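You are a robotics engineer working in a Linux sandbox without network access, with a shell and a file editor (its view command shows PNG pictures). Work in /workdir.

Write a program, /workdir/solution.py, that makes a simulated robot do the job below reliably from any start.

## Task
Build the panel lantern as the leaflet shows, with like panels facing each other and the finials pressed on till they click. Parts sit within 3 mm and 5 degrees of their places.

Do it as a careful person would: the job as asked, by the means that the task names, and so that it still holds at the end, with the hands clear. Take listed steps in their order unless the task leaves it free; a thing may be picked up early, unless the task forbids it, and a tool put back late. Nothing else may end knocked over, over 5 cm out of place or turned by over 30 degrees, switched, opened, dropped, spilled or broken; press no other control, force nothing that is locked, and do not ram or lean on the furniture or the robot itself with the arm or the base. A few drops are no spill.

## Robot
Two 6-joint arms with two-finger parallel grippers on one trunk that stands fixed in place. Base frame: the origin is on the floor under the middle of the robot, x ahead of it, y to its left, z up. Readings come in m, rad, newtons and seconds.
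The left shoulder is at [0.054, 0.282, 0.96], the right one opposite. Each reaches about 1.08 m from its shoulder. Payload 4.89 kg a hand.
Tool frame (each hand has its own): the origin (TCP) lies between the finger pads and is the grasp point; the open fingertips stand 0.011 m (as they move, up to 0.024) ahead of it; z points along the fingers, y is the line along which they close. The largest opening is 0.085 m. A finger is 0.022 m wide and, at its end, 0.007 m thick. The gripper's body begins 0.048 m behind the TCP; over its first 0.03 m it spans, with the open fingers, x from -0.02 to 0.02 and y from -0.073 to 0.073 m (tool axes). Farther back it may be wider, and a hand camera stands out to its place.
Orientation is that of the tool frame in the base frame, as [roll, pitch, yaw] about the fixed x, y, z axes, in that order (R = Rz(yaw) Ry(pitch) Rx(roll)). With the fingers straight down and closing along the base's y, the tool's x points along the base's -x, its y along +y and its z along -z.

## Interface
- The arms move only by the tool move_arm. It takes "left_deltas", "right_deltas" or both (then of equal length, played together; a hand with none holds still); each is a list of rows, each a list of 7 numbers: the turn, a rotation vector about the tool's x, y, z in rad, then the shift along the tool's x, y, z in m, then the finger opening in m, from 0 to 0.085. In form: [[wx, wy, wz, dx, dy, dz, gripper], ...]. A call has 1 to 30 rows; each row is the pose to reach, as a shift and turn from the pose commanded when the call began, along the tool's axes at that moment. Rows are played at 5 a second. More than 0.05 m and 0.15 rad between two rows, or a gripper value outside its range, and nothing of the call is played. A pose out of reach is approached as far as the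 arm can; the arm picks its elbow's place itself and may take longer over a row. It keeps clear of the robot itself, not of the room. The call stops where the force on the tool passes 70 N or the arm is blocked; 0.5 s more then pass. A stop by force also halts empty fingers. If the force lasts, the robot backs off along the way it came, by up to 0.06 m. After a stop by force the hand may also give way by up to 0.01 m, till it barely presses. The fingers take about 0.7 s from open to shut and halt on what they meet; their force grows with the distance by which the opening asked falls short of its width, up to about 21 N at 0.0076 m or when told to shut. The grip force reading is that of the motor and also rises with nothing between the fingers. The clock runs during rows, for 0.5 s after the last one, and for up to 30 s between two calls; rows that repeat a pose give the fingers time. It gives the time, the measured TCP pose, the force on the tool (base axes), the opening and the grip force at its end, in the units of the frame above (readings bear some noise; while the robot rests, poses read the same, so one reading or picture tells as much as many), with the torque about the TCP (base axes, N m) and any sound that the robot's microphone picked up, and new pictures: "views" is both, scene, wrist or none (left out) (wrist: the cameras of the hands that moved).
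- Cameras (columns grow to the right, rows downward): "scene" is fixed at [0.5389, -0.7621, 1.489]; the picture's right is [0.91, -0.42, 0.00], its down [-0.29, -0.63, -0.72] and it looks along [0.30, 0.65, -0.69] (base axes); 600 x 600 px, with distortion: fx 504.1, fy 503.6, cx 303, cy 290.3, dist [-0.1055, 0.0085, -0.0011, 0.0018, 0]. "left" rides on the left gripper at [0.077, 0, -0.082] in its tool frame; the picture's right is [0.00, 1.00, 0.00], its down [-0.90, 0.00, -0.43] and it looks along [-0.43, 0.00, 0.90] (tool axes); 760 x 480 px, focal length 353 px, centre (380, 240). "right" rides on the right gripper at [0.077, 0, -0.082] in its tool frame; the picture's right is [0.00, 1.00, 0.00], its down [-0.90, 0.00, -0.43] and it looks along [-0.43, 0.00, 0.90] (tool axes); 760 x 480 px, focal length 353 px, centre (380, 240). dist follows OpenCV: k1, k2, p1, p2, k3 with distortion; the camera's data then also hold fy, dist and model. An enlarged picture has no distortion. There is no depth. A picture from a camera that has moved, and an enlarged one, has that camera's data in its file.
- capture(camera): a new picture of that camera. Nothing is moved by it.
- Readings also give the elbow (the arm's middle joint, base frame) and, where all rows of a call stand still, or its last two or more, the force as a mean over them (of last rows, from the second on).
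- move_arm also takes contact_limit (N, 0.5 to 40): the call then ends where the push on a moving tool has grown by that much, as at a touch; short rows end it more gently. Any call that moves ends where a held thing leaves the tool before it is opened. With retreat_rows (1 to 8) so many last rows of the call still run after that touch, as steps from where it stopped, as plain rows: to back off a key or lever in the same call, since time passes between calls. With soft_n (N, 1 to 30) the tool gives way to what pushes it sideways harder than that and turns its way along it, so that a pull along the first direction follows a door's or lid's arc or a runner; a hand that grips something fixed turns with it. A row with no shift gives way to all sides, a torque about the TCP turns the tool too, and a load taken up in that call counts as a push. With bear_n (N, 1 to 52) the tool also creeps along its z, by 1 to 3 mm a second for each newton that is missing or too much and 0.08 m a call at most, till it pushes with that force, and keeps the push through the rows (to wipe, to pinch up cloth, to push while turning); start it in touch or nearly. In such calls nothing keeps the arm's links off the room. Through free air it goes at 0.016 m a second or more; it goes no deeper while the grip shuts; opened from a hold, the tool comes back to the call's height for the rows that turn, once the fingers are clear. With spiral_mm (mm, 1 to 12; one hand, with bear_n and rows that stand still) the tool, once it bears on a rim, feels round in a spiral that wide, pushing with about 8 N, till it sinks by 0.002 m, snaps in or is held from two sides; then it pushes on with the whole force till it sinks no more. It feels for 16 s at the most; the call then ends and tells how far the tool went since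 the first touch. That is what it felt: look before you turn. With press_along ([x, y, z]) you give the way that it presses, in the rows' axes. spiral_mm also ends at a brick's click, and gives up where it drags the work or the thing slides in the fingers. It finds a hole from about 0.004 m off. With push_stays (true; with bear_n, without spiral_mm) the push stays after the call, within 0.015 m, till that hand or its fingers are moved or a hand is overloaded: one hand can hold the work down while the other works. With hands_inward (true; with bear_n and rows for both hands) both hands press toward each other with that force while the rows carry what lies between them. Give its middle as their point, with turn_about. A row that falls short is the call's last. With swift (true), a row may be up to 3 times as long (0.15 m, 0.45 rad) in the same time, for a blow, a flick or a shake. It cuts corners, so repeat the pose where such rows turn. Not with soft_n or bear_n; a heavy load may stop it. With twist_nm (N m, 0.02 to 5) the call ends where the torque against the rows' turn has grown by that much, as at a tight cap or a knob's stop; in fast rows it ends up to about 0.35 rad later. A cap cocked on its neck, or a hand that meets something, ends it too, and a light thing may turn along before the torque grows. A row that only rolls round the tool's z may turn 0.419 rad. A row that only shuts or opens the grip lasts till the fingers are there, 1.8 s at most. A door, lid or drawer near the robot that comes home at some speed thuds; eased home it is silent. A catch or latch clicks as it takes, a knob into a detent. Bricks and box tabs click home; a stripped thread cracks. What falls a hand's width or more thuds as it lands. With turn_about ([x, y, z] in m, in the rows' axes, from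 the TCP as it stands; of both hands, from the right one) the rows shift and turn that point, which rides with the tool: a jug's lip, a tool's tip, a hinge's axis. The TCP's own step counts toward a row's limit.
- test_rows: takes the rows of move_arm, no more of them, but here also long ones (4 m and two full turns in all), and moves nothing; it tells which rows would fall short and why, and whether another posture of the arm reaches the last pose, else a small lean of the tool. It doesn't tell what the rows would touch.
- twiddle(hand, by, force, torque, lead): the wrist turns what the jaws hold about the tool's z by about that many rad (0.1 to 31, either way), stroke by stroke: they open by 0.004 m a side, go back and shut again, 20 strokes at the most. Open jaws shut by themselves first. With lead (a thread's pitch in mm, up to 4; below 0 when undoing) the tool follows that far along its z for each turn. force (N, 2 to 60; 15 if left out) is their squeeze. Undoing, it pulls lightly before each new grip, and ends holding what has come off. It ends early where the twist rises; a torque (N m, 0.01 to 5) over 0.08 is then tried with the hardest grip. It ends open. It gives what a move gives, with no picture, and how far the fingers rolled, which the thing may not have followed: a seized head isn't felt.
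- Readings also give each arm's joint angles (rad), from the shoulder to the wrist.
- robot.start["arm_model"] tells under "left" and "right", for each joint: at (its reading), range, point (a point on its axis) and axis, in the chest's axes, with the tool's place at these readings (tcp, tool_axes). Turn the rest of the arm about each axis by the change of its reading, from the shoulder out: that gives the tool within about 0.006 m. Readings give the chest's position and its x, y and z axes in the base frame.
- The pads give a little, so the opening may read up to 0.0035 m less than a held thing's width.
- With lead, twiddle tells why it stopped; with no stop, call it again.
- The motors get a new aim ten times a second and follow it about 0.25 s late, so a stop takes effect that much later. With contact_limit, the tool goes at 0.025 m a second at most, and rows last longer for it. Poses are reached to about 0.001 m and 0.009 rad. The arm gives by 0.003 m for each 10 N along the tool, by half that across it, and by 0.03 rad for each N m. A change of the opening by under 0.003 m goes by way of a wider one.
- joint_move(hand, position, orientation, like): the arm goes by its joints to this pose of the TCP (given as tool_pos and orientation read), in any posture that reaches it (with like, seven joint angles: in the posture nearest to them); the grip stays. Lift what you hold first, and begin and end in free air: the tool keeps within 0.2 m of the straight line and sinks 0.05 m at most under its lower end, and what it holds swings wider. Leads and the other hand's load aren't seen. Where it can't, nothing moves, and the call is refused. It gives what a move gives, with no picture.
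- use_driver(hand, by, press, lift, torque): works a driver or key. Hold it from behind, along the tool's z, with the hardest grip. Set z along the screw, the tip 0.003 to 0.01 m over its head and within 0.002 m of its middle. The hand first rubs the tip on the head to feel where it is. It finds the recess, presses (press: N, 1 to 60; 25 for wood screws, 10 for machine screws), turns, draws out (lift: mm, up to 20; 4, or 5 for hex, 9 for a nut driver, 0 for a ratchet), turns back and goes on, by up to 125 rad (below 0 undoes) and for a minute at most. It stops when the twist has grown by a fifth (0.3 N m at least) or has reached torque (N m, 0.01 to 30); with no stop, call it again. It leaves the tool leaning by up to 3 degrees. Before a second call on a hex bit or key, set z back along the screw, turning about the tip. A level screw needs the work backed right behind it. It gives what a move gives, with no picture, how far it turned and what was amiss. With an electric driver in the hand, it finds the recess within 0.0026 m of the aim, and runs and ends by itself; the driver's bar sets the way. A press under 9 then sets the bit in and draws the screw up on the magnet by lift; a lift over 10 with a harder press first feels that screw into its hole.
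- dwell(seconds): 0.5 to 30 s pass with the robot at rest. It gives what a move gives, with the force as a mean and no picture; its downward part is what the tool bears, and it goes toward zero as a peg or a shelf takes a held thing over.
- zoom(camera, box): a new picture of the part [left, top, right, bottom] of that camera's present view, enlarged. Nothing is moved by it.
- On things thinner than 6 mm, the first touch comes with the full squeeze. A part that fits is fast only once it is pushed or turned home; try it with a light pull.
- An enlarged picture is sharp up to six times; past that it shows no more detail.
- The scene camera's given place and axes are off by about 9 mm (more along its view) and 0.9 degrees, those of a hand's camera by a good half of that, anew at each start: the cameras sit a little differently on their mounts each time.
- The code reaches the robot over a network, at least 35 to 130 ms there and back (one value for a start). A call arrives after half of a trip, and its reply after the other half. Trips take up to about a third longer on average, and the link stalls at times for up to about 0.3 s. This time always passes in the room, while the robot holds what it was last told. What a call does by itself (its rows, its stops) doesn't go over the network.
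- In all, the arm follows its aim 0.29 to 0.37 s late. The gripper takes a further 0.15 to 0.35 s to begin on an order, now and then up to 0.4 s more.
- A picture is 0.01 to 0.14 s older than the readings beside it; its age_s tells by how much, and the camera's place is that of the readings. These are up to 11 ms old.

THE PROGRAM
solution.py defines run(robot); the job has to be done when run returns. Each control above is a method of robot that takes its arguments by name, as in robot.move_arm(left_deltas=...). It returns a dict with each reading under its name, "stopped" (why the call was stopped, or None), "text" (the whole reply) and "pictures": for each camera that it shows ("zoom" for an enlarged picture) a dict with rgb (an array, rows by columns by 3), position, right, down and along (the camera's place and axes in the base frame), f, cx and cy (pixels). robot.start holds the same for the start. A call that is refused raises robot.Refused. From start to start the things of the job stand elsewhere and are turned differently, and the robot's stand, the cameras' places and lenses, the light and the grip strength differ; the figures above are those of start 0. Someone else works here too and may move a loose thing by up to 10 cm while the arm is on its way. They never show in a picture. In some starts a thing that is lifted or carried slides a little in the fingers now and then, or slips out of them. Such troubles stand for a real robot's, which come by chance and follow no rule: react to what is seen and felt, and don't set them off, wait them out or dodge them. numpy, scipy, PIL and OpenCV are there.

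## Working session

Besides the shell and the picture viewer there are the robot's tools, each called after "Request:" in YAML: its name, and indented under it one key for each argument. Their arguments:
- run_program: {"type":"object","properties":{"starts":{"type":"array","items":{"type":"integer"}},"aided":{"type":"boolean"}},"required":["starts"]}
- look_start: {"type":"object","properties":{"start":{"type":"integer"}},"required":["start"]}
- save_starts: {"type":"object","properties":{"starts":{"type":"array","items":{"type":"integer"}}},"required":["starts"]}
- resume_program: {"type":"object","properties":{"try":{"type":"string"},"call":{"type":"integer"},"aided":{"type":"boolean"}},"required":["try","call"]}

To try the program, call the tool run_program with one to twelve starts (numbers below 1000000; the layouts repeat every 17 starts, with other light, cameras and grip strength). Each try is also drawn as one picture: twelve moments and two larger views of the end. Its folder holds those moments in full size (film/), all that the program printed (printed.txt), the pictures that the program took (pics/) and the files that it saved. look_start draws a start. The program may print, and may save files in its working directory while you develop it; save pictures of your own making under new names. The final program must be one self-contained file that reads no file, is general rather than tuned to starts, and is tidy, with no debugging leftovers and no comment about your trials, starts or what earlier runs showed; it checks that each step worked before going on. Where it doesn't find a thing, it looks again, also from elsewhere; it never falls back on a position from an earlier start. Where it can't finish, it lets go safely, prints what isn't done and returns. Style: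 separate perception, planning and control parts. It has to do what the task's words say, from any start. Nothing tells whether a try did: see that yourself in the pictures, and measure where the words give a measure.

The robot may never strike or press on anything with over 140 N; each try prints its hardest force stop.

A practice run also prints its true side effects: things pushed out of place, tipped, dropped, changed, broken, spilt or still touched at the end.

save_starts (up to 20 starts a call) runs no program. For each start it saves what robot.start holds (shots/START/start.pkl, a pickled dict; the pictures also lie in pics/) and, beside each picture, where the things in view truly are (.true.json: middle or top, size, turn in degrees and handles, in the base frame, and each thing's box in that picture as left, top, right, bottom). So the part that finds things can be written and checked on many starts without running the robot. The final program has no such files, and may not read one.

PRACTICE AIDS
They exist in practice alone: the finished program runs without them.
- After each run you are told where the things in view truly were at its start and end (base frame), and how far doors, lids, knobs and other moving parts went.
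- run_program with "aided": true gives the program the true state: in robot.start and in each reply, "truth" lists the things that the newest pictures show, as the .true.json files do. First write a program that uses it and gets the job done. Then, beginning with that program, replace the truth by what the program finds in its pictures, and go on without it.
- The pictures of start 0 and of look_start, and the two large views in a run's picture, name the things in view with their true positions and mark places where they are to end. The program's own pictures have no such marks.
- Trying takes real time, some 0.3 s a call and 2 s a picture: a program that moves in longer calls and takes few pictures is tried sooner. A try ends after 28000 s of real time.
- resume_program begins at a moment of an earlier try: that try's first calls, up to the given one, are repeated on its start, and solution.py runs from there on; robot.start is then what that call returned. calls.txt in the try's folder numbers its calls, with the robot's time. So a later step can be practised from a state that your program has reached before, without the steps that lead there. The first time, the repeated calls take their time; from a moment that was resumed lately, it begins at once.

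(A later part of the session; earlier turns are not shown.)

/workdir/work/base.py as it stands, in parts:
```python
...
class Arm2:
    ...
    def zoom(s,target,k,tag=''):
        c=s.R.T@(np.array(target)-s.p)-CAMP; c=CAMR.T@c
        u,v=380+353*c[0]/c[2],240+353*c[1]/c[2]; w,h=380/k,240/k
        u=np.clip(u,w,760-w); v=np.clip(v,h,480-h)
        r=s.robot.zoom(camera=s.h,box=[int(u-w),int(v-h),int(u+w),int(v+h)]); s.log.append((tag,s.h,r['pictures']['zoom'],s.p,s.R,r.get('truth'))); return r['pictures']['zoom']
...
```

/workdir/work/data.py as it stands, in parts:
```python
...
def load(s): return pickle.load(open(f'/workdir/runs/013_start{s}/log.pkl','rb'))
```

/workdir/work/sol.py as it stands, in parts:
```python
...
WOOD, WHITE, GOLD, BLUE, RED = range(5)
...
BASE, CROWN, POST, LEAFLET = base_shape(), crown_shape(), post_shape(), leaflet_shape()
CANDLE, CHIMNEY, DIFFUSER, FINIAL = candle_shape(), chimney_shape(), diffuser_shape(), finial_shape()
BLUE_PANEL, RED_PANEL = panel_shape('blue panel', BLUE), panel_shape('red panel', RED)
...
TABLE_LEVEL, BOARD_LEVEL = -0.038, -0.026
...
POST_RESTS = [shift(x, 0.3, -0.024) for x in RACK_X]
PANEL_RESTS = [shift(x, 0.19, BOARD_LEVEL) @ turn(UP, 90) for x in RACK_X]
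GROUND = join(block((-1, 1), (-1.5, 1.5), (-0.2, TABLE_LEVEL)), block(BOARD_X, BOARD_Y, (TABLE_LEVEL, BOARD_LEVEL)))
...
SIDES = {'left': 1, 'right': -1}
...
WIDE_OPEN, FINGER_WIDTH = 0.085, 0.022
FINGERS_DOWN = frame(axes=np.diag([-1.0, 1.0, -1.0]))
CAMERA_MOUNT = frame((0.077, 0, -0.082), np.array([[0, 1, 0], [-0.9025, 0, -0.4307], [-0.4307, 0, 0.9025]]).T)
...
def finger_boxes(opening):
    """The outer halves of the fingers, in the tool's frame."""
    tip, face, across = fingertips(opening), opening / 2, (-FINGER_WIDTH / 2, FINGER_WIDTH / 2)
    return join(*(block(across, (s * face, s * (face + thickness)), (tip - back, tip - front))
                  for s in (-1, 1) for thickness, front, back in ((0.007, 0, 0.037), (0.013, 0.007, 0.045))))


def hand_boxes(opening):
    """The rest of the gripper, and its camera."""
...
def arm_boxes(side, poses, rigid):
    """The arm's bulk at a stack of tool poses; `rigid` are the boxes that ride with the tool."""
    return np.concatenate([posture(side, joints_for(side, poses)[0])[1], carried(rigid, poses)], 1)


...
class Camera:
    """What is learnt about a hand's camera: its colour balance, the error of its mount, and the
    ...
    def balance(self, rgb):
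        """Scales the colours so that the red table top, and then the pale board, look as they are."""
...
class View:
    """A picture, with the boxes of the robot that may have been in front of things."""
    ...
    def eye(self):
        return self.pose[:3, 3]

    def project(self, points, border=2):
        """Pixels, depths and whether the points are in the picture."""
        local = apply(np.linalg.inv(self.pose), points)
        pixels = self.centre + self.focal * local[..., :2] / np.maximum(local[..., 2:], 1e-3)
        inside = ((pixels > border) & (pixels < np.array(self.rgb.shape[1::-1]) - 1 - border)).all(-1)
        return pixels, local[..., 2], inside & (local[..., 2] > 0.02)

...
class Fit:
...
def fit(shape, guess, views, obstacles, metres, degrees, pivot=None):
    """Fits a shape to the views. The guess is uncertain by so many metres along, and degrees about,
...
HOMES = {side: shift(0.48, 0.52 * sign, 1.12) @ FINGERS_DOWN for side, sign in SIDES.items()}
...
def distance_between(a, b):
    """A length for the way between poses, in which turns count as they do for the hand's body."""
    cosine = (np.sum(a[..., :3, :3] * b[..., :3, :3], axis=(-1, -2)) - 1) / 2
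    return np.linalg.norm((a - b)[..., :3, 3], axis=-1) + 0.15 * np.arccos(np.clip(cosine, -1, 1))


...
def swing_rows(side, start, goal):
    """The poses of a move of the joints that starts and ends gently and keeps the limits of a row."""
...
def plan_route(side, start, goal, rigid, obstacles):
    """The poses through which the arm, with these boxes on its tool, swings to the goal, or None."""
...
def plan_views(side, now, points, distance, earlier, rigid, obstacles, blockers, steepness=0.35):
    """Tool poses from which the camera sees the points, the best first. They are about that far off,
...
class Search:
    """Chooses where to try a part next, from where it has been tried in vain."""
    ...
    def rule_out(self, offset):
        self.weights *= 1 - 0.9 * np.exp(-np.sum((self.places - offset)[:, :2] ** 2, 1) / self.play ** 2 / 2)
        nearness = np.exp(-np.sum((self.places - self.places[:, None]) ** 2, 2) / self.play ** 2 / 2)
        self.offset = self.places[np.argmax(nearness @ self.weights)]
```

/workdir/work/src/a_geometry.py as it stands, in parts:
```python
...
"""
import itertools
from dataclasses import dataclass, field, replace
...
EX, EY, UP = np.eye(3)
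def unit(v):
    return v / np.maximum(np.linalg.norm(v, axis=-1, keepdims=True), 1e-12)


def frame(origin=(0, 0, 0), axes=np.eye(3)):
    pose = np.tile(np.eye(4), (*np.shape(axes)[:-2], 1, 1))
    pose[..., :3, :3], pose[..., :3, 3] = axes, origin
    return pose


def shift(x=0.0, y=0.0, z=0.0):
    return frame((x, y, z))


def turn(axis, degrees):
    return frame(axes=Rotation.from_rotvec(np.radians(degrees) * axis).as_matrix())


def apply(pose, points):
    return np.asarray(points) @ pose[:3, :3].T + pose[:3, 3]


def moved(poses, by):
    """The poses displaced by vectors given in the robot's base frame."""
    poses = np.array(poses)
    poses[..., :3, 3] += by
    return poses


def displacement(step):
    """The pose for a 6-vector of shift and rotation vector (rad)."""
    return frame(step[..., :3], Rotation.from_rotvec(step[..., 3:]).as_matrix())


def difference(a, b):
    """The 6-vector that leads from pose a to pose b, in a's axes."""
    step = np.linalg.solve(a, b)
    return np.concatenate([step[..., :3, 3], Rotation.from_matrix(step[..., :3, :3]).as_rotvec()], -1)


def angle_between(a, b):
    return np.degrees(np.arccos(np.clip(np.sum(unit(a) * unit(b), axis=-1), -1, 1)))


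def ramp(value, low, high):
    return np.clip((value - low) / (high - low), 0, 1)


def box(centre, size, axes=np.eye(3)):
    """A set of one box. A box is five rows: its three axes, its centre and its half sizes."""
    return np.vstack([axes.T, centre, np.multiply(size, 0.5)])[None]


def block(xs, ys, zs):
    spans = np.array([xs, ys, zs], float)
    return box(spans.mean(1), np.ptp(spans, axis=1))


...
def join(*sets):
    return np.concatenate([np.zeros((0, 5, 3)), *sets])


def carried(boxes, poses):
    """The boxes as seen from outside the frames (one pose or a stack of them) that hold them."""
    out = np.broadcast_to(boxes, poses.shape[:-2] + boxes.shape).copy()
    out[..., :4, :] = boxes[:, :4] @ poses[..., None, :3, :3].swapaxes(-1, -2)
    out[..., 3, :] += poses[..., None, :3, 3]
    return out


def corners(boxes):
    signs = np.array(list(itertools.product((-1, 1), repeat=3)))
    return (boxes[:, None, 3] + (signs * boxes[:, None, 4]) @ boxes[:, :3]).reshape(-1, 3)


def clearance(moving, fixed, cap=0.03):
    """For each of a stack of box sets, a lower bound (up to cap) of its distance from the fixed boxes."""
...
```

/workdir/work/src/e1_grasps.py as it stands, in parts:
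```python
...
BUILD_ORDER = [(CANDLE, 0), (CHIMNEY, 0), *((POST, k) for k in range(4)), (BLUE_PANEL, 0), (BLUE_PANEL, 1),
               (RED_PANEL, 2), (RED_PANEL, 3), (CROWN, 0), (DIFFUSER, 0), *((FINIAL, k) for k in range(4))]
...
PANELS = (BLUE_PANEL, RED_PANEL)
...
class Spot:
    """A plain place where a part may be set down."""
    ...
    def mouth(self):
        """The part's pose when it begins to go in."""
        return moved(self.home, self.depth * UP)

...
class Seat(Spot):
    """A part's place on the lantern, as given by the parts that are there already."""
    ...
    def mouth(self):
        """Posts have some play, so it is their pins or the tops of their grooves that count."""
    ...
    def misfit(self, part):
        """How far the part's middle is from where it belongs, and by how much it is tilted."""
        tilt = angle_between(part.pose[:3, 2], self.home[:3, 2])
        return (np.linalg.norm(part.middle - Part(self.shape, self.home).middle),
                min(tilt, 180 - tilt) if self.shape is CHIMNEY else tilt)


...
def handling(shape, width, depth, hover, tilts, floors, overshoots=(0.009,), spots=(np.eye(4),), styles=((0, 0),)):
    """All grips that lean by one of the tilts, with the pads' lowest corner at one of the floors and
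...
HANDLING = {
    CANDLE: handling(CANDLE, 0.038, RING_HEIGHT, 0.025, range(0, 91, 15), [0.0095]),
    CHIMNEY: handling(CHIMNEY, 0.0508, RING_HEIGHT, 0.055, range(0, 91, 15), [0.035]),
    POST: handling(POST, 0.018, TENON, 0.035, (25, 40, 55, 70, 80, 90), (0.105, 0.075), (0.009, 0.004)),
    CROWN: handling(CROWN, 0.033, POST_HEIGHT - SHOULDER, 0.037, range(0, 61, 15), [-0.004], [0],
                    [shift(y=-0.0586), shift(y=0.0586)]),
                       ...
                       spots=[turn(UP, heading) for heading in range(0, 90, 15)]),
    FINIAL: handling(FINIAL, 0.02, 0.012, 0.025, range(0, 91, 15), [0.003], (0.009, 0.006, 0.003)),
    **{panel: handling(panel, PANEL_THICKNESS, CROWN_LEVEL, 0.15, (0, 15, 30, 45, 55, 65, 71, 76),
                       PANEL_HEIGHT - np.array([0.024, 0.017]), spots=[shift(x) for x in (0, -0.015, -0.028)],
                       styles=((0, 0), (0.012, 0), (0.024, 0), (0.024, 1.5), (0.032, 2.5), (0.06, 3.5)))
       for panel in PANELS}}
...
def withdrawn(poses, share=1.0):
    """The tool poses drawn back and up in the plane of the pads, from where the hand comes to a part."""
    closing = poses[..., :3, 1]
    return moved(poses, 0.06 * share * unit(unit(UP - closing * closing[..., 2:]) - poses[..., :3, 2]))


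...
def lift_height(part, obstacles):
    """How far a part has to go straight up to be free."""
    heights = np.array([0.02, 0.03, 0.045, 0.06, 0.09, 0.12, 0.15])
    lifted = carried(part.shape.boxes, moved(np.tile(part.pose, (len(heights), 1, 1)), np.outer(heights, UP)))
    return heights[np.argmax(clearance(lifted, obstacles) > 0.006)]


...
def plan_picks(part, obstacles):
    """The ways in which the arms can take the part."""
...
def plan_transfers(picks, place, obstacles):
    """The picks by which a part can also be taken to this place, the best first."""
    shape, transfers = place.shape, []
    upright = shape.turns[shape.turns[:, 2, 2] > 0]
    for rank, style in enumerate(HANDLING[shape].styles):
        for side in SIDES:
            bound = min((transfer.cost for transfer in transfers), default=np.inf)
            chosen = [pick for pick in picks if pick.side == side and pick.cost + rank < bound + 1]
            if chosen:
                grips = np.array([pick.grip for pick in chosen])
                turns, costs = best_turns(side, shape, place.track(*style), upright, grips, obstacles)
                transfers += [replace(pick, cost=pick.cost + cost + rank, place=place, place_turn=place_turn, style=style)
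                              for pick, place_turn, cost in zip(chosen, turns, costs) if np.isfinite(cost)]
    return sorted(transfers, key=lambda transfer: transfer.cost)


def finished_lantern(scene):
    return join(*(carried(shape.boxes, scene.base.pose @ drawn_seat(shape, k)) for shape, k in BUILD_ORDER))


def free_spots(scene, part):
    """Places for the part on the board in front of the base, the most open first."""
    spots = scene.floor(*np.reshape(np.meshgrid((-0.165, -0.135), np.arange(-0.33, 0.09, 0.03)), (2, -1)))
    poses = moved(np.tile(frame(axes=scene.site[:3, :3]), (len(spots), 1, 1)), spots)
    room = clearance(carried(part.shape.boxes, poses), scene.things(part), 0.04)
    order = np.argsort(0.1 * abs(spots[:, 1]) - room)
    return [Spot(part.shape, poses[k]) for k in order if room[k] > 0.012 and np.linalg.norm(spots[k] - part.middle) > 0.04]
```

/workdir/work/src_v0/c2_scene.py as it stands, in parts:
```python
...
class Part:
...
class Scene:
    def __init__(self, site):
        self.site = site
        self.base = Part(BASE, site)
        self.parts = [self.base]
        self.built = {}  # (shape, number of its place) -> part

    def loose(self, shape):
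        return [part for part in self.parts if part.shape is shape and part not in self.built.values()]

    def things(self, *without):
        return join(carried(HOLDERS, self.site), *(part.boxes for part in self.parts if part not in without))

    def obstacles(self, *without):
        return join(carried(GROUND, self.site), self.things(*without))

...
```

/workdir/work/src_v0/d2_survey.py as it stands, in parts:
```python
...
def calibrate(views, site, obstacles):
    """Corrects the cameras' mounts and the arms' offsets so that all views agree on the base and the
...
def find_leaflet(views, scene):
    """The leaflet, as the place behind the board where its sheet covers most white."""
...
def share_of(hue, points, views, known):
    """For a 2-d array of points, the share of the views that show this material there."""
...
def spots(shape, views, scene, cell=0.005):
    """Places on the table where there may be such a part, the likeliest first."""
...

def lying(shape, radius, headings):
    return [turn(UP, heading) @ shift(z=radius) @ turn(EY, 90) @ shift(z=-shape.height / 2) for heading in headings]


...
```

View /workdir/work/m.png

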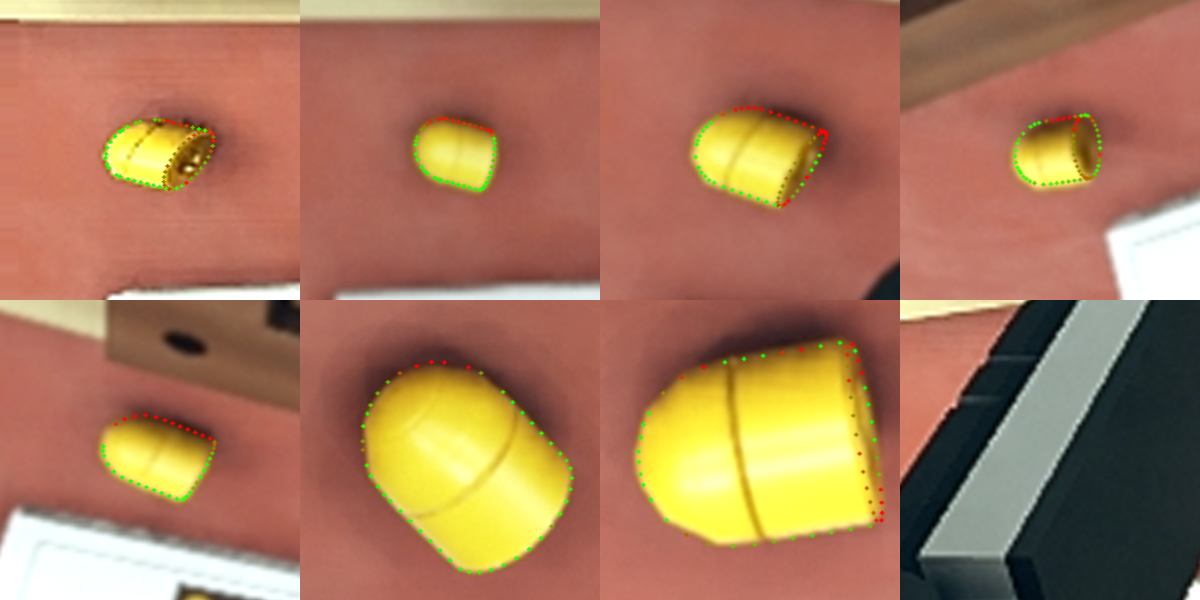

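```bash
cd /workdir/work; python3 - <<'E'
s=open('src/d2_survey.py').read()
head=s[:s.index('def lying(shape')]
new='''def rack_colours(views, scene):
    """The shapes of the panels in the rack: the two that look bluest are the blue ones."""
    face = np.array([(x, 0, z) for x in (-0.035, 0, 0.035) for z in (0.05, 0.08, 0.11)])
    rests = scene.site @ np.array(PANEL_RESTS)
    blueness = []
    for k, rest in enumerate(rests):
        others = join(scene.things(), *carried(BLUE_PANEL.boxes, np.delete(rests, k, 0)))
        points = apply(rest, face)[None]
        blueness.append(np.sum(share_of(BLUE, points, views, others) - share_of(RED, points, views, others)))
    return [BLUE_PANEL if rank >= 2 else RED_PANEL for rank in np.argsort(np.argsort(blueness))]


def resting(shape, tilts, headings=(0,), radius=None):
    """Ways in which a part comes to rest: a pose on the floor, and how many degrees it may be off."""
    rests = [(turn(UP, heading) @ shift(z=0.0002 * tilt), (tilt, tilt, 15)) for tilt in tilts for heading in headings]
    if radius:
        rests += [(turn(UP, heading) @ shift(z=radius) @ turn(EY, 90) @ shift(z=-shape.height / 2), (4, 4, 15))
                  for heading in range(0, 180 if shape is CHIMNEY else 360, 45)]
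    return rests


# The height and the width of each loose part's bulk.
BULK = {DIFFUSER: (0.009, 0.08), CHIMNEY: (0.035, 0.045), CANDLE: (0.02, 0.035), FINIAL: (0.012, 0.016)}
RESTS = {DIFFUSER: resting(DIFFUSER, [8], (0, 30, 60)), CHIMNEY: resting(CHIMNEY, (1, 10), radius=0.025),
         CANDLE: resting(CANDLE, (1, 14), radius=0.019), FINIAL: resting(FINIAL, [1], radius=0.01)}
SURE = 0.5  # the least score of a fit that is believed


def identify(shape, spot, views, known):
    """The best fit of a part that rests near this point of the floor."""
    spread = 0.003 + 0.1 * BULK[shape][1]
    near = sorted((view for view in views if view.project(spot, 10)[2]),
                  key=lambda view: np.linalg.norm(view.eye - spot) / view.focal)[:4]
    best = Fit(None)
    for rest, degrees in RESTS[shape]:
        guess = Part(shape, moved(rest, spot))
        found = fit(shape, guess.pose, near, known, (spread, spread, 0.004), degrees, frame(guess.middle))
        if found.score > best.score + 0.02:
            best = found
        if best.score > 0.78:
            break
    return best


def find_parts(shape, count, places, views, scene):
    """Adds up to so many parts of this shape to the scene, from these places. Returns the new parts."""
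    found = []
    for spot in places:
        found.append(identify(shape, spot, views, scene.things()))
        if sum(result.score > 0.65 for result in found) == count:
            break
    parts = []
    for result in sorted(found, key=lambda result: -result.score):
        if result.score > SURE and len(parts) < count:
            part = Part(shape, result.pose)
            if all(np.linalg.norm(part.middle - other.middle) > 0.018 for other in scene.parts):
                parts.append(part)
                scene.parts.append(part)
    return parts


# By how much a part that others are set on may have shifted (m) and turned since it was last seen.
PLAY = {BASE: ((0.001, 0.001, 0.0006), (0.1, 0.1, 0.5)), POST: (0.0006, (0.8, 0.8, 3)), CROWN: (0.001, 0.5)}


def refit(part, views, scene, metres, degrees, pivot=None, least=SURE):
    """Updates a part's pose from the views, searching wider if need be. Returns the fit, if it is believed."""
    for width in (1, 2.5):
        found = fit(part.shape, part.pose, views, scene.things(part), np.multiply(metres, width),
                    np.multiply(degrees, width), pivot)
        if found.score > least:
            part.pose = found.pose
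            return found
    return None


'''
open('src/d2_survey.py','w').write(head+new)

s=open('src/e1_grasps.py').read()
s=s.replace("np.array([0.024, 0.017])","np.array([0.024, 0.017, 0.011])")
s=s.replace("((0, 0), (0.012, 0), (0.024, 0), (0.024, 1.5), (0.032, 2.5), (0.06, 3.5))","((0, 0), (0.012, 0), (0.024, 0), (0.024, 1.5), (0.032, 2.5), (0.06, 3.5))")
s=s.replace("""    for rank, style in enumerate(HANDLING[shape].styles):
        for side in SIDES:
            bound = min((transfer.cost for transfer in transfers), default=np.inf)
            chosen = [pick for pick in picks if pick.side == side and pick.cost + rank < bound + 1]
""","""    for style in HANDLING[shape].styles:
        toll = np.dot(style, (80, 0.5))
        for side in SIDES:
            bound = min((transfer.cost for transfer in transfers), default=np.inf)
            chosen = [pick for pick in picks if pick.side == side and pick.cost + toll < bound + 1]
""").replace("pick.cost + cost + rank","pick.cost + cost + toll")
s=s.replace("FINIAL: handling(FINIAL, 0.02, 0.012, 0.025, range(0, 91, 15)","FINIAL: handling(FINIAL, 0.02, 0.012, 0.025, range(0, 136, 15)")
s=s[:s.index('def free_spots')]+'''def free_spots(scene, part):
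    """Places for the part on the board in front of the base: the most open ones upright, then as it lies."""
    floor = scene.floor(*np.reshape(np.meshgrid((-0.165, -0.135), np.arange(-0.33, 0.09, 0.03)), (2, -1)))
    floor = floor[np.linalg.norm(floor - part.middle, axis=1) > 0.05]
    for axes in (scene.site[:3, :3], part.pose[:3, :3]):
        there = Part(part.shape, frame(axes=axes))
        poses = moved(np.tile(there.pose, (len(floor), 1, 1)), floor - (*there.middle[:2], corners(there.boxes)[:, 2].min()))
        room = clearance(carried(part.shape.boxes, poses), scene.things(part), 0.04)
        yield from (Spot(part.shape, poses[k]) for k in np.argsort(0.1 * abs(floor[:, 1]) - room)[:3] if room[k] > 0.012)


'''
open('src/e1_grasps.py','w').write(s)

s=open('src/c2_scene.py').read()
s=s.replace("""        self.built = {}  # (shape, number of its place) -> part
""","""        self.built = {}  # (shape, number of its place) -> part
        self.unexplored = join()  # space to keep out of while it is not known what is in it
""").replace("return join(carried(GROUND, self.site), self.things(*without))","return join(carried(GROUND, self.site), self.unexplored, self.things(*without))")
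open('src/c2_scene.py','w').write(s)

s=open('src/a_geometry.py').read()
s=s.replace('''def angle_between''','''def between(a, b, step, turn_step=0.1):
    """Poses on the straight way from a (left out) to b, at most a step (m) and a turn step (rad) apart."""
    way = difference(a, b)
    count = int(max(np.linalg.norm(way[:3]) / step, np.linalg.norm(way[3:]) / turn_step) + 0.999) or 1
    return list(a @ displacement(np.outer(np.arange(1, count + 1) / count, way)))


def angle_between''').replace('''def carried(boxes''','''def grown(boxes, margin):
    return boxes + np.array([0, 0, 0, 0, margin])[:, None]


def carried(boxes''')
open('src/a_geometry.py','w').write(s)
E
cat > src/f1_arm.py <<'E'
# ======================================================================================
# Control: one arm
# ======================================================================================

class Mishap(Exception):
    """Something did not go as planned."""


class Arm:
    """An arm with its gripper and camera. Poses are given in the frame that both arms share."""

    def __init__(self, robot, side):
        self.robot, self.side, self.camera = robot, side, Camera()
        self.clicks, self.opening = 0, WIDE_OPEN
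        self.load = self.grip = None  # the part in the fingers, and the tool's pose in the part's frame
        self.note(robot.start)
        self.commanded = self.reading  # rows count from the commanded pose, which no reading tells
        self.plain_picture = robot.start['pictures'][side]

    def note(self, reply):
        position, angles, force, self.width = (
            reply[f'{self.side}_{name}'] for name in ('tool_pos', 'orientation', 'wrist_force', 'gripper_width'))
        self.reading = frame(position, Rotation.from_euler('xyz', angles).as_matrix())
        self.force = np.linalg.norm(force)
        self.clicks += any(line.startswith('heard') and ('snap' in line or 'click' in line)
                           for line in reply['text'].splitlines())

    @property
    def pose(self):
        return self.camera.offset @ self.reading

    @property
    def aim(self):
        return self.camera.offset @ self.commanded

    @property
    def hand(self):
        gap = np.clip(self.width, 0, WIDE_OPEN)
        return join(hand_boxes(gap), finger_boxes(gap))

    @property
    def rigid(self):
        """All that rides with the tool."""
        return join(self.hand, carried(self.load.shape.boxes, np.linalg.inv(self.grip))) if self.load else self.hand

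    def bulk(self, *poses):
        """The arm's boxes where it is, and at these poses."""
        return join(*arm_boxes(self.side, np.array([self.pose, *poses]), self.hand))

    def play(self, poses, **options):
        """Runs through the poses, a row each. Returns whether the robot went all the way."""
        path = np.linalg.solve(self.camera.offset, np.array([self.aim, *poses, poses[-1]]))
        length = distance_between(path[:-1], path[1:]).sum()
        stopped = None
        while len(path) > 1 and not stopped:
            steps = difference(path[0], path[1:31])
            count = 1 + np.cumprod(np.linalg.norm(np.diff(steps[:, 3:], axis=0), axis=1) < 0.148).sum()
            rows = np.c_[steps[:, 3:], steps[:, :3], np.full(len(steps), self.opening)][:count]
            reply = self.robot.move_arm(**{f'{self.side}_deltas': rows.tolist()}, views='none', **options)
            self.note(reply)
            self.commanded, stopped = path[count], reply['stopped']
            if stopped:
                way = np.array([path[0], *(pose for a, b in zip(path, path[1:count + 1]) for pose in between(a, b, 0.0002))])
                self.commanded = way[np.argmin(distance_between(way, self.reading))]
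            path = path[count:]
        if length > 0.002 and self.force < 3 and not stopped and not options:
            self.track_command(length)
        if self.load:
            self.load.pose = self.pose @ np.linalg.inv(self.grip)
            if self.width < 0.5 * HANDLING[self.load.shape].width:
                raise Mishap(f'the {self.load.shape.name} is no longer in the fingers')
        return not stopped

    def track_command(self, length):
        """Draws the estimate of the commanded pose toward the reading, which scatters about it after a move."""
        way = difference(self.commanded, self.reading)
        far_off = np.linalg.norm(way[:3]) > 0.002 or np.linalg.norm(way[3:]) > 0.012
        self.commanded = self.commanded @ displacement(way * (1 if far_off else 0.25 + 0.75 * ramp(length, 0.05, 0.4)))

    def move(self, goal, step=0.02, **options):
        return self.play(between(self.aim, goal, step), **options)

    def swing_through(self, route):
        stops = [self.aim, *route]
        poses = [pose for a, b in zip(stops, stops[1:]) for pose in (*swing_rows(self.side, a, b), b)]
        if not self.play(poses[:-1]) or distance_between(self.pose, route[-1]) > 0.012:
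            raise Mishap(f'the {self.side} arm did not get where it was going')

    def set_fingers(self, opening):
        if opening != self.opening:
            self.opening = opening
            self.play([self.aim])

    def grasp(self, part, grip):
        self.set_fingers(0.0)
        width = HANDLING[part.shape].width
        if not max(width - 0.005, 0.5 * width) < self.width < width + 0.005:
            raise Mishap(f'the fingers closed to {1000 * self.width:.0f} mm on the {part.shape.name}')
        self.load, self.grip = part, grip

    def let_go(self, opening):
        self.load = self.grip = None
        self.set_fingers(opening)

    def poise(self, pose):
        """Brings the load to this pose. Moves scatter a little, so it hops again until it is close."""
        self.move(pose @ self.grip)
        for _ in range(3):
            if np.linalg.norm((self.load.pose - pose)[:2, 3]) < 0.0004:
                break
            self.play([moved(pose, 0.003 * UP) @ self.grip, pose @ self.grip])

    def lower(self, poses, step, force):
        """Takes the load through these poses until it meets so much force. Returns its height over the last."""
        stops = [self.aim, *(pose @ self.grip for pose in poses)]
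        self.play([pose for a, b in zip(stops, stops[1:]) for pose in between(a, b, step)], contact_limit=force)
        return (self.load.pose - poses[-1])[2, 3]

    def look(self, points, robot_boxes):
        """A view that is enlarged round the points; all that the camera sees if there are none."""
        plain = self.plain_picture
        size = np.array(plain['rgb'].shape[1::-1])
        low, share = np.zeros(2), 1.0
        if points is not None:
            local = apply(np.linalg.inv(self.pose @ CAMERA_MOUNT @ self.camera.error), points)
            pixels = np.clip((plain['cx'], plain['cy']) + plain['f'] * local[:, :2] / np.maximum(local[:, 2:], 0.01), 0, size)
            share = np.clip(((np.ptp(pixels, axis=0) + 50) / size).max(), 0.2, 1)
            low = np.clip((pixels.min(0) + pixels.max(0) - share * size) / 2, 0, (1 - share) * size)
        reply = self.robot.zoom(camera=self.side, box=[round(v) for v in (*low, *(low + share * size))])
        return View(reply['pictures']['zoom'], self.camera, robot_boxes)


E
cat > src/f2_hands.py <<'E'
# ======================================================================================
# Control: both arms in the scene
# ======================================================================================

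OPEN_HAND = join(hand_boxes(WIDE_OPEN), finger_boxes(WIDE_OPEN))
ARM_MARGIN = 0.015  # extra room that is kept between the arms
ENTRY_FORCE, SEATING_FORCE, CLICK_FORCE = 2, 5, 12  # newtons


class Hands:
    """Moving about, looking, taking and setting down."""

    def __init__(self, robot, scene):
        self.scene = scene
        self.arms = {side: Arm(robot, side) for side in SIDES}

    def other(self, arm):
        return next(other for other in self.arms.values() if other is not arm)

    def nearer(self, point):
        return self.arms['left' if point[1] > 0 else 'right']

    def look(self, arm, points=None):
        return arm.look(points, join(arm.bulk(), self.other(arm).bulk()))

    def route(self, arm, goal, beyond=()):
        """A way to the goal, if there is one and the other arm leaves it and the poses beyond it free."""
        other = grown(self.other(arm).bulk(), ARM_MARGIN)
        if clearance(arm_boxes(arm.side, np.array([goal, *beyond]), arm.rigid), other).min() > 0.005:
            return plan_route(arm.side, arm.aim, goal, arm.rigid, join(self.scene.obstacles(arm.load), other))
        return None

    def park(self, arm):
        route = self.route(arm, HOMES[arm.side])
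        if route and distance_between(arm.pose, route[-1]) > 0.01:
            arm.swing_through(route)
        return route is not None

    def travel(self, arm, goal, beyond=(), opening=None):
        """Takes the arm to the goal; the other one makes room if need be. Returns whether there was a way."""
        if opening is not None and opening < arm.opening:
            arm.set_fingers(opening)
        route = self.route(arm, goal, beyond)
        if not route and not self.other(arm).load and self.park(self.other(arm)):
            route = self.route(arm, goal, beyond)
        if route:
            arm.swing_through(route)
            arm.set_fingers(arm.opening if opening is None else opening)
        return route is not None

    def face(self, arm, points, distance, earlier=(), subject=None, ahead=(), steepness=0.35):
        """Takes the arm to a place with a good view of the points, across the earlier lines of sight and
        clear of the poses that the other arm has ahead of it. Returns whether it found one."""
        other = self.other(arm)
        obstacles = join(self.scene.obstacles(), grown(other.bulk(*ahead), ARM_MARGIN))
        blockers = join(self.scene.things(subject), other.bulk())
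        poses = plan_views(arm.side, arm.aim, points, distance, earlier, OPEN_HAND, obstacles, blockers, steepness)
        return any(self.travel(arm, pose, opening=WIDE_OPEN) for pose in poses[:5])

    def views_of(self, points, distance, count, subject=None, steepness=0.6, enlarged=True):
        """Views of the points from so many sides."""
        middle, views = points.mean(0), []
        for _ in range(count):
            earlier = [unit(middle - view.eye) for view in views]
            for arm in (self.nearer(middle), self.other(self.nearer(middle))):
                if self.face(arm, points, distance, earlier, subject, steepness=steepness):
                    views.append(self.look(arm, points if enlarged else None))
                    break
        return views

    def pick(self, transfer):
        """Takes the part and lifts it free. Returns the place that it was taken from."""
        arm, part = self.arms[transfer.side], transfer.part
        opening, height = HANDLING[part.shape].opening, lift_height(part, self.scene.obstacles(part))
        if not self.travel(arm, withdrawn(transfer.pick), [transfer.pick, moved(transfer.pick, height * UP)], opening):
            raise Mishap(f'there is no way to the {part.shape.name}')
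        self.confirm(arm, part)
        origin = Spot(part.shape, part.pose @ transfer.pick_turn, height - 0.008)
        arrived = arm.play([*between(arm.aim, withdrawn(transfer.pick, 0.6), 0.005),
                            *between(withdrawn(transfer.pick, 0.6), transfer.pick, 0.004)], contact_limit=4)
        if not arrived and distance_between(arm.pose, transfer.pick) > 0.003:
            raise Mishap(f'the hand met something on its way to the {part.shape.name}')
        arm.grasp(part, transfer.grip)
        if not arm.move(moved(arm.aim, height * UP), 0.004, contact_limit=10):
            raise Mishap(f'the {part.shape.name} does not come free')
        return origin

    def confirm(self, arm, part):
        """Checks with a last look that the part is still where the hand is going."""
        view = self.look(arm, part.points)
        found = fit(part.shape, part.pose, [view], self.scene.things(part), (0.002, 0.002, 0.0007), 1.0, frame(part.middle))
        if found.score > SURE:
            part.pose = found.pose
        elif found.count > 25 and found.score < 0.3:
            raise Mishap(f'the {part.shape.name} is not where it was')

    def measure(self, arm, place):
        """Finds the load in the fingers, and what it is to be set on, in the same two pictures."""
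        part = arm.load
        views = [self.look(each, np.vstack([part.points, place.points])) for each in self.arms.values()]
        for support in place.supports:
            refit(support, views, self.scene, *PLAY[support.shape], least=0.35)
        if refit(part, views, self.scene, (0.003, 0.001, 0.003), (1.5, 4, 2), arm.pose, least=0.35):
            arm.grip = np.linalg.solve(part.pose, arm.pose)

    def insert(self, transfer):
        """Carries the load to its place and feels it in, until it is as deep as it has to be."""
        arm, place = self.arms[transfer.side], transfer.place
        tools = transfer.track @ arm.grip
        ahead = [tools[-1], withdrawn(tools[-1])]
        if not self.travel(arm, tools[0], ahead):
            raise Mishap(f'there is no way to the place of the {place.shape.name}')
        middle, sights = place.points.mean(0), []
        for _ in range(3):
            sights += [unit(middle - (arm.pose @ CAMERA_MOUNT)[:3, 3])]
            helper = self.other(arm)
            self.face(helper, place.points, 0.22, sights, arm.load, ahead)
            sights += [unit(middle - (helper.pose @ CAMERA_MOUNT)[:3, 3])]
            self.measure(arm, place)
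            arm.move(transfer.track[0] @ arm.grip)
            search = Search()
            for _ in range(6):
                if self.plunge(arm, transfer, search):
                    return
            self.back_out(arm, transfer.track)
        raise Mishap(f'the {place.shape.name} does not go in')

    def plunge(self, arm, transfer, search):
        """One try from just above the mouth. Returns whether the load went home; if not, it is out again."""
        track = _, mouth, engaged, end = moved(transfer.track, search.offset)
        above = moved(mouth, 0.003 * UP)
        if arm.lower([above], 0.003, ENTRY_FORCE + 1) < 0.003:
            arm.poise(above)
            arm.lower([moved(mouth, -0.003 * UP)], 0.001, ENTRY_FORCE)
        tried = (arm.load.pose - mouth)[:3, 3] + search.offset
        if tried[2] < -0.002 and arm.lower([engaged], 0.0015, ENTRY_FORCE + 1) < 0.0015:
            if self.send_home(arm, transfer, end):
                return True
        search.rule_out(tried)
        self.back_out(arm, [moved(mouth, max(0.003, tried[2] + 0.003) * UP), *track[1:]])
        return False

    def send_home(self, arm, transfer, end):
        """Takes an engaged load down the rest of its way."""
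        place, part = transfer.place, arm.load
        if part.shape in PANELS and place.posts:
            span = np.linalg.norm(np.subtract(*place.tops))
            self.measure(arm, place)
            if np.linalg.norm(np.subtract(*place.tops)) > span + 0.002:
                return False
        if transfer.style[0]:
            return arm.lower([end], 0.004, SEATING_FORCE) < 0.003
        if (part.pose - end)[2, 3] > 0.008 and arm.lower([moved(end, 0.004 * UP)], 0.004, SEATING_FORCE) > 0.004:
            return False
        clicks = arm.clicks
        height = arm.lower([moved(end, -0.004 * UP)], 0.001, 3) - 0.004
        if part.shape is FINIAL and place.posts:
            for force in (CLICK_FORCE / 2, CLICK_FORCE):
                if force < CLICK_FORCE or arm.clicks == clicks:
                    arm.lower([moved(end, -0.01 * UP)], 0.001, force)
            return arm.clicks > clicks
        return height < 0.003

    def back_out(self, arm, track):
        """Raises the load along its track, to the first pose of that."""
        rising = [pose for pose in track[:0:-1] if pose[2, 3] > arm.load.pose[2, 3] + 0.002]
        stops = [arm.aim, *(pose @ arm.grip for pose in (*rising, track[0]))]
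        arm.play([pose for a, b in zip(stops, stops[1:]) for pose in between(a, b, 0.006)])

    def release(self, arm, opening):
        """Takes the pressure off, opens the fingers and draws the hand back."""
        if (arm.pose - arm.aim)[2, 3] > 0.001:
            arm.move(moved(arm.aim, (arm.pose - arm.aim)[2, 3] * UP))
        arm.let_go(opening)
        arm.move(withdrawn(arm.aim), 0.008)


E
cat > src/g_job.py <<'E'
# ======================================================================================
# The job
# ======================================================================================

LOOSE_PARTS = {DIFFUSER: 1, CHIMNEY: 1, CANDLE: 1, FINIAL: 4}  # large ones first: they hide small ones
OVERVIEWS = ((0.68, 0.27, 1.17), (0.6, 0.2, 1.3), (0.75, 0.5, 1.25))  # places of the left camera
CALIBRATION_VIEWS = ((-10, 0, 0.3), (35, 22, 0.27), (-30, 30, 0.4), (-75, 8, 0.29), (10, 35, 0.33), (-45, 5, 0.36))
TABLE_PATCHES = [(x, y) for x in (-0.15, 0.12) for y in (-0.42, -0.14, 0.14, 0.42)]
TRIES = 5


class Job:
    def __init__(self, robot):
        self.scene = Scene(shift(0.9, 0, 0.78))
        self.scene.unexplored = block((0.55, 1.5), (-1, 1), (0.5, 0.96))
        self.hands = Hands(robot, self.scene)

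    def survey(self):
        """Finds the board, calibrates the cameras on it and finds all parts."""
        scene, views = self.scene, self.find_board()
        scene.unexplored = carried(join(block((-0.3, 0.3), (-0.7, 0.7), (TABLE_LEVEL, 0.065)),
                                        block((0.2, 0.5), (-0.5, 0.5), (TABLE_LEVEL, 0.26))), scene.site)
        rack = [Part(shape, scene.site @ rest) for shape, rests in ((POST, POST_RESTS), (RED_PANEL, PANEL_RESTS)) for rest in rests]
        scene.parts += rack
        for plan in (CALIBRATION_VIEWS[:4], CALIBRATION_VIEWS[4:]):
            views += self.calibration_views(plan)
            poses = calibrate(views, scene.site, carried(join(*(part.boxes for part in rack)), np.linalg.inv(scene.site)))
            if poses:
                break
        else:
            raise Mishap('the base is not seen well enough')
        scene.site = scene.base.pose = poses[BASE]
        scene.parts = [scene.base, Part(CROWN, poses[CROWN]), *(Part(POST, scene.site @ rest) for rest in POST_RESTS)]
        scene.parts += [Part(shape, scene.site @ rest) for shape, rest in zip(rack_colours(views, scene), PANEL_RESTS)]
        scene.parts += filter(None, [find_leaflet(views, scene)])
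        for shape, count in LOOSE_PARTS.items():
            find_parts(shape, count, spots(shape, views, scene)[:count + 2], views, scene)
        for shape, count in LOOSE_PARTS.items():
            self.search(shape, count, scene.site[:3, 3], views)
        scene.unexplored = join()

    def find_board(self):
        axes = turn(EY, 8) @ FINGERS_DOWN
        views = []
        for x, y, z in OVERVIEWS:
            for side, arm in self.hands.arms.items():
                pose = moved(axes, (x, SIDES[side] * y - 0.05, z) - apply(axes, CAMERA_MOUNT[:3, 3]))
                if self.hands.travel(arm, pose):
                    views.append(self.hands.look(arm))
                    arm.camera.balance(views[-1].rgb)
            site = find_board(views[-2:])
            if site is not None:
                self.scene.site = self.scene.base.pose = site
                return views[-2:]
        raise Mishap('the board is not to be seen')

    def calibration_views(self, plan):
        views = []
        for side, arm in self.hands.arms.items():
            self.hands.park(self.hands.other(arm))
            for heading, tilt, distance in plan:
                axes = turn(UP, SIDES[side] * heading) @ turn(EY, -tilt) @ FINGERS_DOWN
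                pose = moved(axes, apply(self.scene.site, -0.04 * EY) - apply(axes @ CAMERA_MOUNT, distance * UP))
                if self.hands.travel(arm, pose):
                    views.append(self.hands.look(arm))
        return views

    def search(self, shape, count, near, views=()):
        """Looks over the table, from `near` outward, until so many loose parts of this shape are known."""
        scene, views, tried = self.scene, list(views), [np.full(3, np.inf)]
        patches = sorted(scene.floor(*np.transpose(TABLE_PATCHES)), key=lambda patch: np.linalg.norm(patch - near))
        for patch in [None] * bool(views) + [np.r_[near[:2], patches[0][2]]] * (not views) + patches:
            if len(scene.loose(shape)) >= count:
                break
            if patch is not None:
                views += self.hands.views_of(corners(box(patch, (0.2, 0.24, 0.02))), 0.32, 2, enlarged=False, steepness=0.75)
            for spot in spots(shape, views, scene)[:count + 1]:
                if len(scene.loose(shape)) < count and np.linalg.norm(tried - spot, axis=1).min() > 0.015:
                    tried.append(spot)
                    find_parts(shape, 1, [spot], self.close_views(shape, spot), scene)

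    def close_views(self, shape, spot, subject=None):
        size = 1.3 * max(BULK[shape][1], shape.height)
        return self.hands.views_of(corners(box(spot + size / 2 * UP, np.full(3, size))), 0.2, 2, subject)

    def inspect(self, part):
        """Takes a close look at a part. One that is no longer there is struck from the scene."""
        scene = self.scene
        floor = scene.floor(*apply(np.linalg.inv(scene.site), part.middle)[:2])
        if part.shape in BULK and part.points[:, 2].min() < floor[2] + 0.015:
            found = identify(part.shape, floor, self.close_views(part.shape, floor, part), scene.things(part))
            seen = found.score > SURE
            part.pose = found.pose if seen else part.pose
        else:
            seen = refit(part, self.hands.views_of(part.points, 0.25, 2, part), scene, 0.003, 4, frame(part.middle), 0.4)
        if not seen:
            scene.parts.remove(part)
        return bool(seen)

    def plan(self, part, places):
        obstacles = self.scene.obstacles(part)
        picks = plan_picks(part, obstacles)
        return next((transfers[0] for place in places if (transfers := plan_transfers(picks, place, obstacles))), None)

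    def choose(self, seat):
        """The loose part that is best taken to the seat. One that is nearly in it comes first."""
        parts = sorted(self.scene.loose(seat.shape), key=lambda part: seat.misfit(part)[0])
        if len(parts) == 1 or seat.misfit(parts[0])[0] < 0.05:
            return parts[0]
        transfers = [transfer for part in parts if (transfer := self.plan(part, [seat]))]
        return min(transfers, key=lambda t: t.cost + seat.misfit(t.part)[0]).part if transfers else parts[0]

    def carry_out(self, transfer):
        """Moves a part to its place and looks at it there. After a mishap the hand is left empty and clear."""
        hands, part = self.hands, transfer.part
        arm, opening, origin = hands.arms[transfer.side], HANDLING[part.shape].opening, None
        try:
            origin = hands.pick(transfer)
            hands.insert(transfer)
            hands.release(arm, opening)
        except Mishap:
            if origin and arm.load and arm.width > 0.5 * HANDLING[part.shape].width:
                with contextlib.suppress(Mishap):
                    hands.insert(replace(transfer, place=origin, place_turn=np.eye(4), style=(0, 0)))
            hands.release(arm, opening)
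            self.inspect(part)
            raise
        part.pose = transfer.place.home @ transfer.place_turn
        views = [hands.look(each, part.points) for each in hands.arms.values()]
        for support in transfer.place.supports[:1]:
            refit(support, views, self.scene, *PLAY[support.shape], least=0.35)
        if not refit(part, views, self.scene, (0.0015, 0.0015, 0.003), 2, frame(part.middle), 0.45) and not self.inspect(part):
            raise Mishap(f'the {part.shape.name} is not where it was set down')

    def set_aside(self, part):
        transfer = self.plan(part, free_spots(self.scene, part))
        if transfer:
            self.carry_out(transfer)
        return transfer is not None

    def clear_the_way(self):
        """Fetches the finials that the finished lantern would put out of reach."""
        for part in self.scene.loose(FINIAL):
            picks = plan_picks(part, join(self.scene.obstacles(part), finished_lantern(self.scene)))
            if min((pick.cost for pick in picks), default=np.inf) > 2.5 and self.inspect(part):
                self.set_aside(part)

    def install(self, shape, number):
        """Makes one try at a step of the leaflet, or at what has to be done before it."""
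        scene, seat = self.scene, Seat(self.scene, shape, number)
        if not scene.loose(shape) and shape in BULK:
            self.search(shape, 1, scene.site[:3, 3])
        if not scene.loose(shape):
            raise Mishap(f'no {shape.name} is to be found')
        part = self.choose(seat)
        if shape in BULK and not self.inspect(part):
            self.search(shape, len(scene.loose(shape)) + 1, part.middle)
            raise Mishap(f'the {shape.name} is not where it was')
        transfer = self.plan(part, [seat])
        if not transfer:
            neighbours = [other for kind in LOOSE_PARTS for other in scene.loose(kind)
                          if np.linalg.norm(other.middle - part.middle) < 0.15]
            any(self.set_aside(other) for other in sorted(neighbours, key=lambda p: np.linalg.norm(p.middle - part.middle)))
            raise Mishap(f'the {shape.name} cannot be taken straight to its place')
        self.carry_out(transfer)
        distance, tilt = seat.misfit(part)
        if distance > 0.0025 or tilt > 3.5:
            raise Mishap(f'the {shape.name} sits {1000 * distance:.1f} mm and {tilt:.1f} degrees off')
        scene.built[shape, number] = part

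    def build(self):
        self.survey()
        with contextlib.suppress(Mishap):
            self.clear_the_way()
        for shape, number in BUILD_ORDER:
            for _ in range(TRIES):
                try:
                    self.install(shape, number)
                    break
                except Mishap as mishap:
                    print(f'{shape.name}: {mishap}')
            else:
                raise Mishap(f'the {shape.name} could not be fitted')


def run(robot):
    job = Job(robot)
    try:
        job.build()
    except Mishap as mishap:
        print(f'Giving up: {mishap}.')
    for arm in job.hands.arms.values():
        with contextlib.suppress(Mishap):
            job.hands.park(arm)
    missing = [shape.name for shape, number in BUILD_ORDER if (shape, number) not in job.scene.built]
    print(f'Not done: {", ".join(missing)}.' if missing else 'The lantern is built.')
E
sed -i 's/^import itertools$/import contextlib\nimport itertools/' src/a_geometry.py
python3 build.py && python3 -c "import sol" && OMP_NUM_THREADS=1 python3 t_plan.py 0 13 4; cat /workdir/runs/012_start11/calls.txt | head -5; ls /workdir/runs/012_start11 /workdir/runs/012_start11/pics | head -30
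```

```text
0: ca0 r30 0.8|ch0 r45^ 0.6|po0 l55 1.1|po1 l40 0.5|po2 l25 0.4|po3 l25 0.4|bl0 l76^ 9.1 (0.032, 2.5)|bl1 l45 3.7|re2 r30 0.8|re3 l30 0.7|cr0 r30 0.5|di0 r30 0.4|fi0 r45 1.1|fi1 r45^ 1.6|fi2 r30 0.7|fi3 r30 0.8|9s
13: ca0 r30 0.6|ch0 r30 0.3|po0 r40 0.6|po1 l40 0.5|po2 l25 0.4|po3 l25 0.4|bl0 r55 4.5|bl1 l30 1.1|re2 r15 0.5|re3 l30 0.7|cr0 r30 0.4|di0 r30 0.3|fi0 r30 0.8|fi1 l30 0.9|fi2 r15 0.7|fi3 r30 0.7|9s
4: ca0 r30 0.6|ch0 r30 0.3|po0 r25 0.5|po1 l40 0.5|po2 l40 0.5|po3 l25 0.4|bl0 r45 4.2|bl1 l30 1.8|re2 r15 0.5|re3 l30 0.8|cr0 r30 0.4|di0 r30 0.3|fi0 r30 0.8|fi1 r30 0.8|fi2 r15 0.7|fi3 r30 0.7|10s
1 2.6 s move_arm
2 2.8 s zoom
3 4.5 s move_arm
4 5.9 s move_arm
5 8.3 s move_arm
/workdir/runs/012_start11:
calls.txt
film.png
log.pkl
printed.txt
solution.pyls: cannot access '/workdir/runs/012_start11/pics': No such file or directory
```

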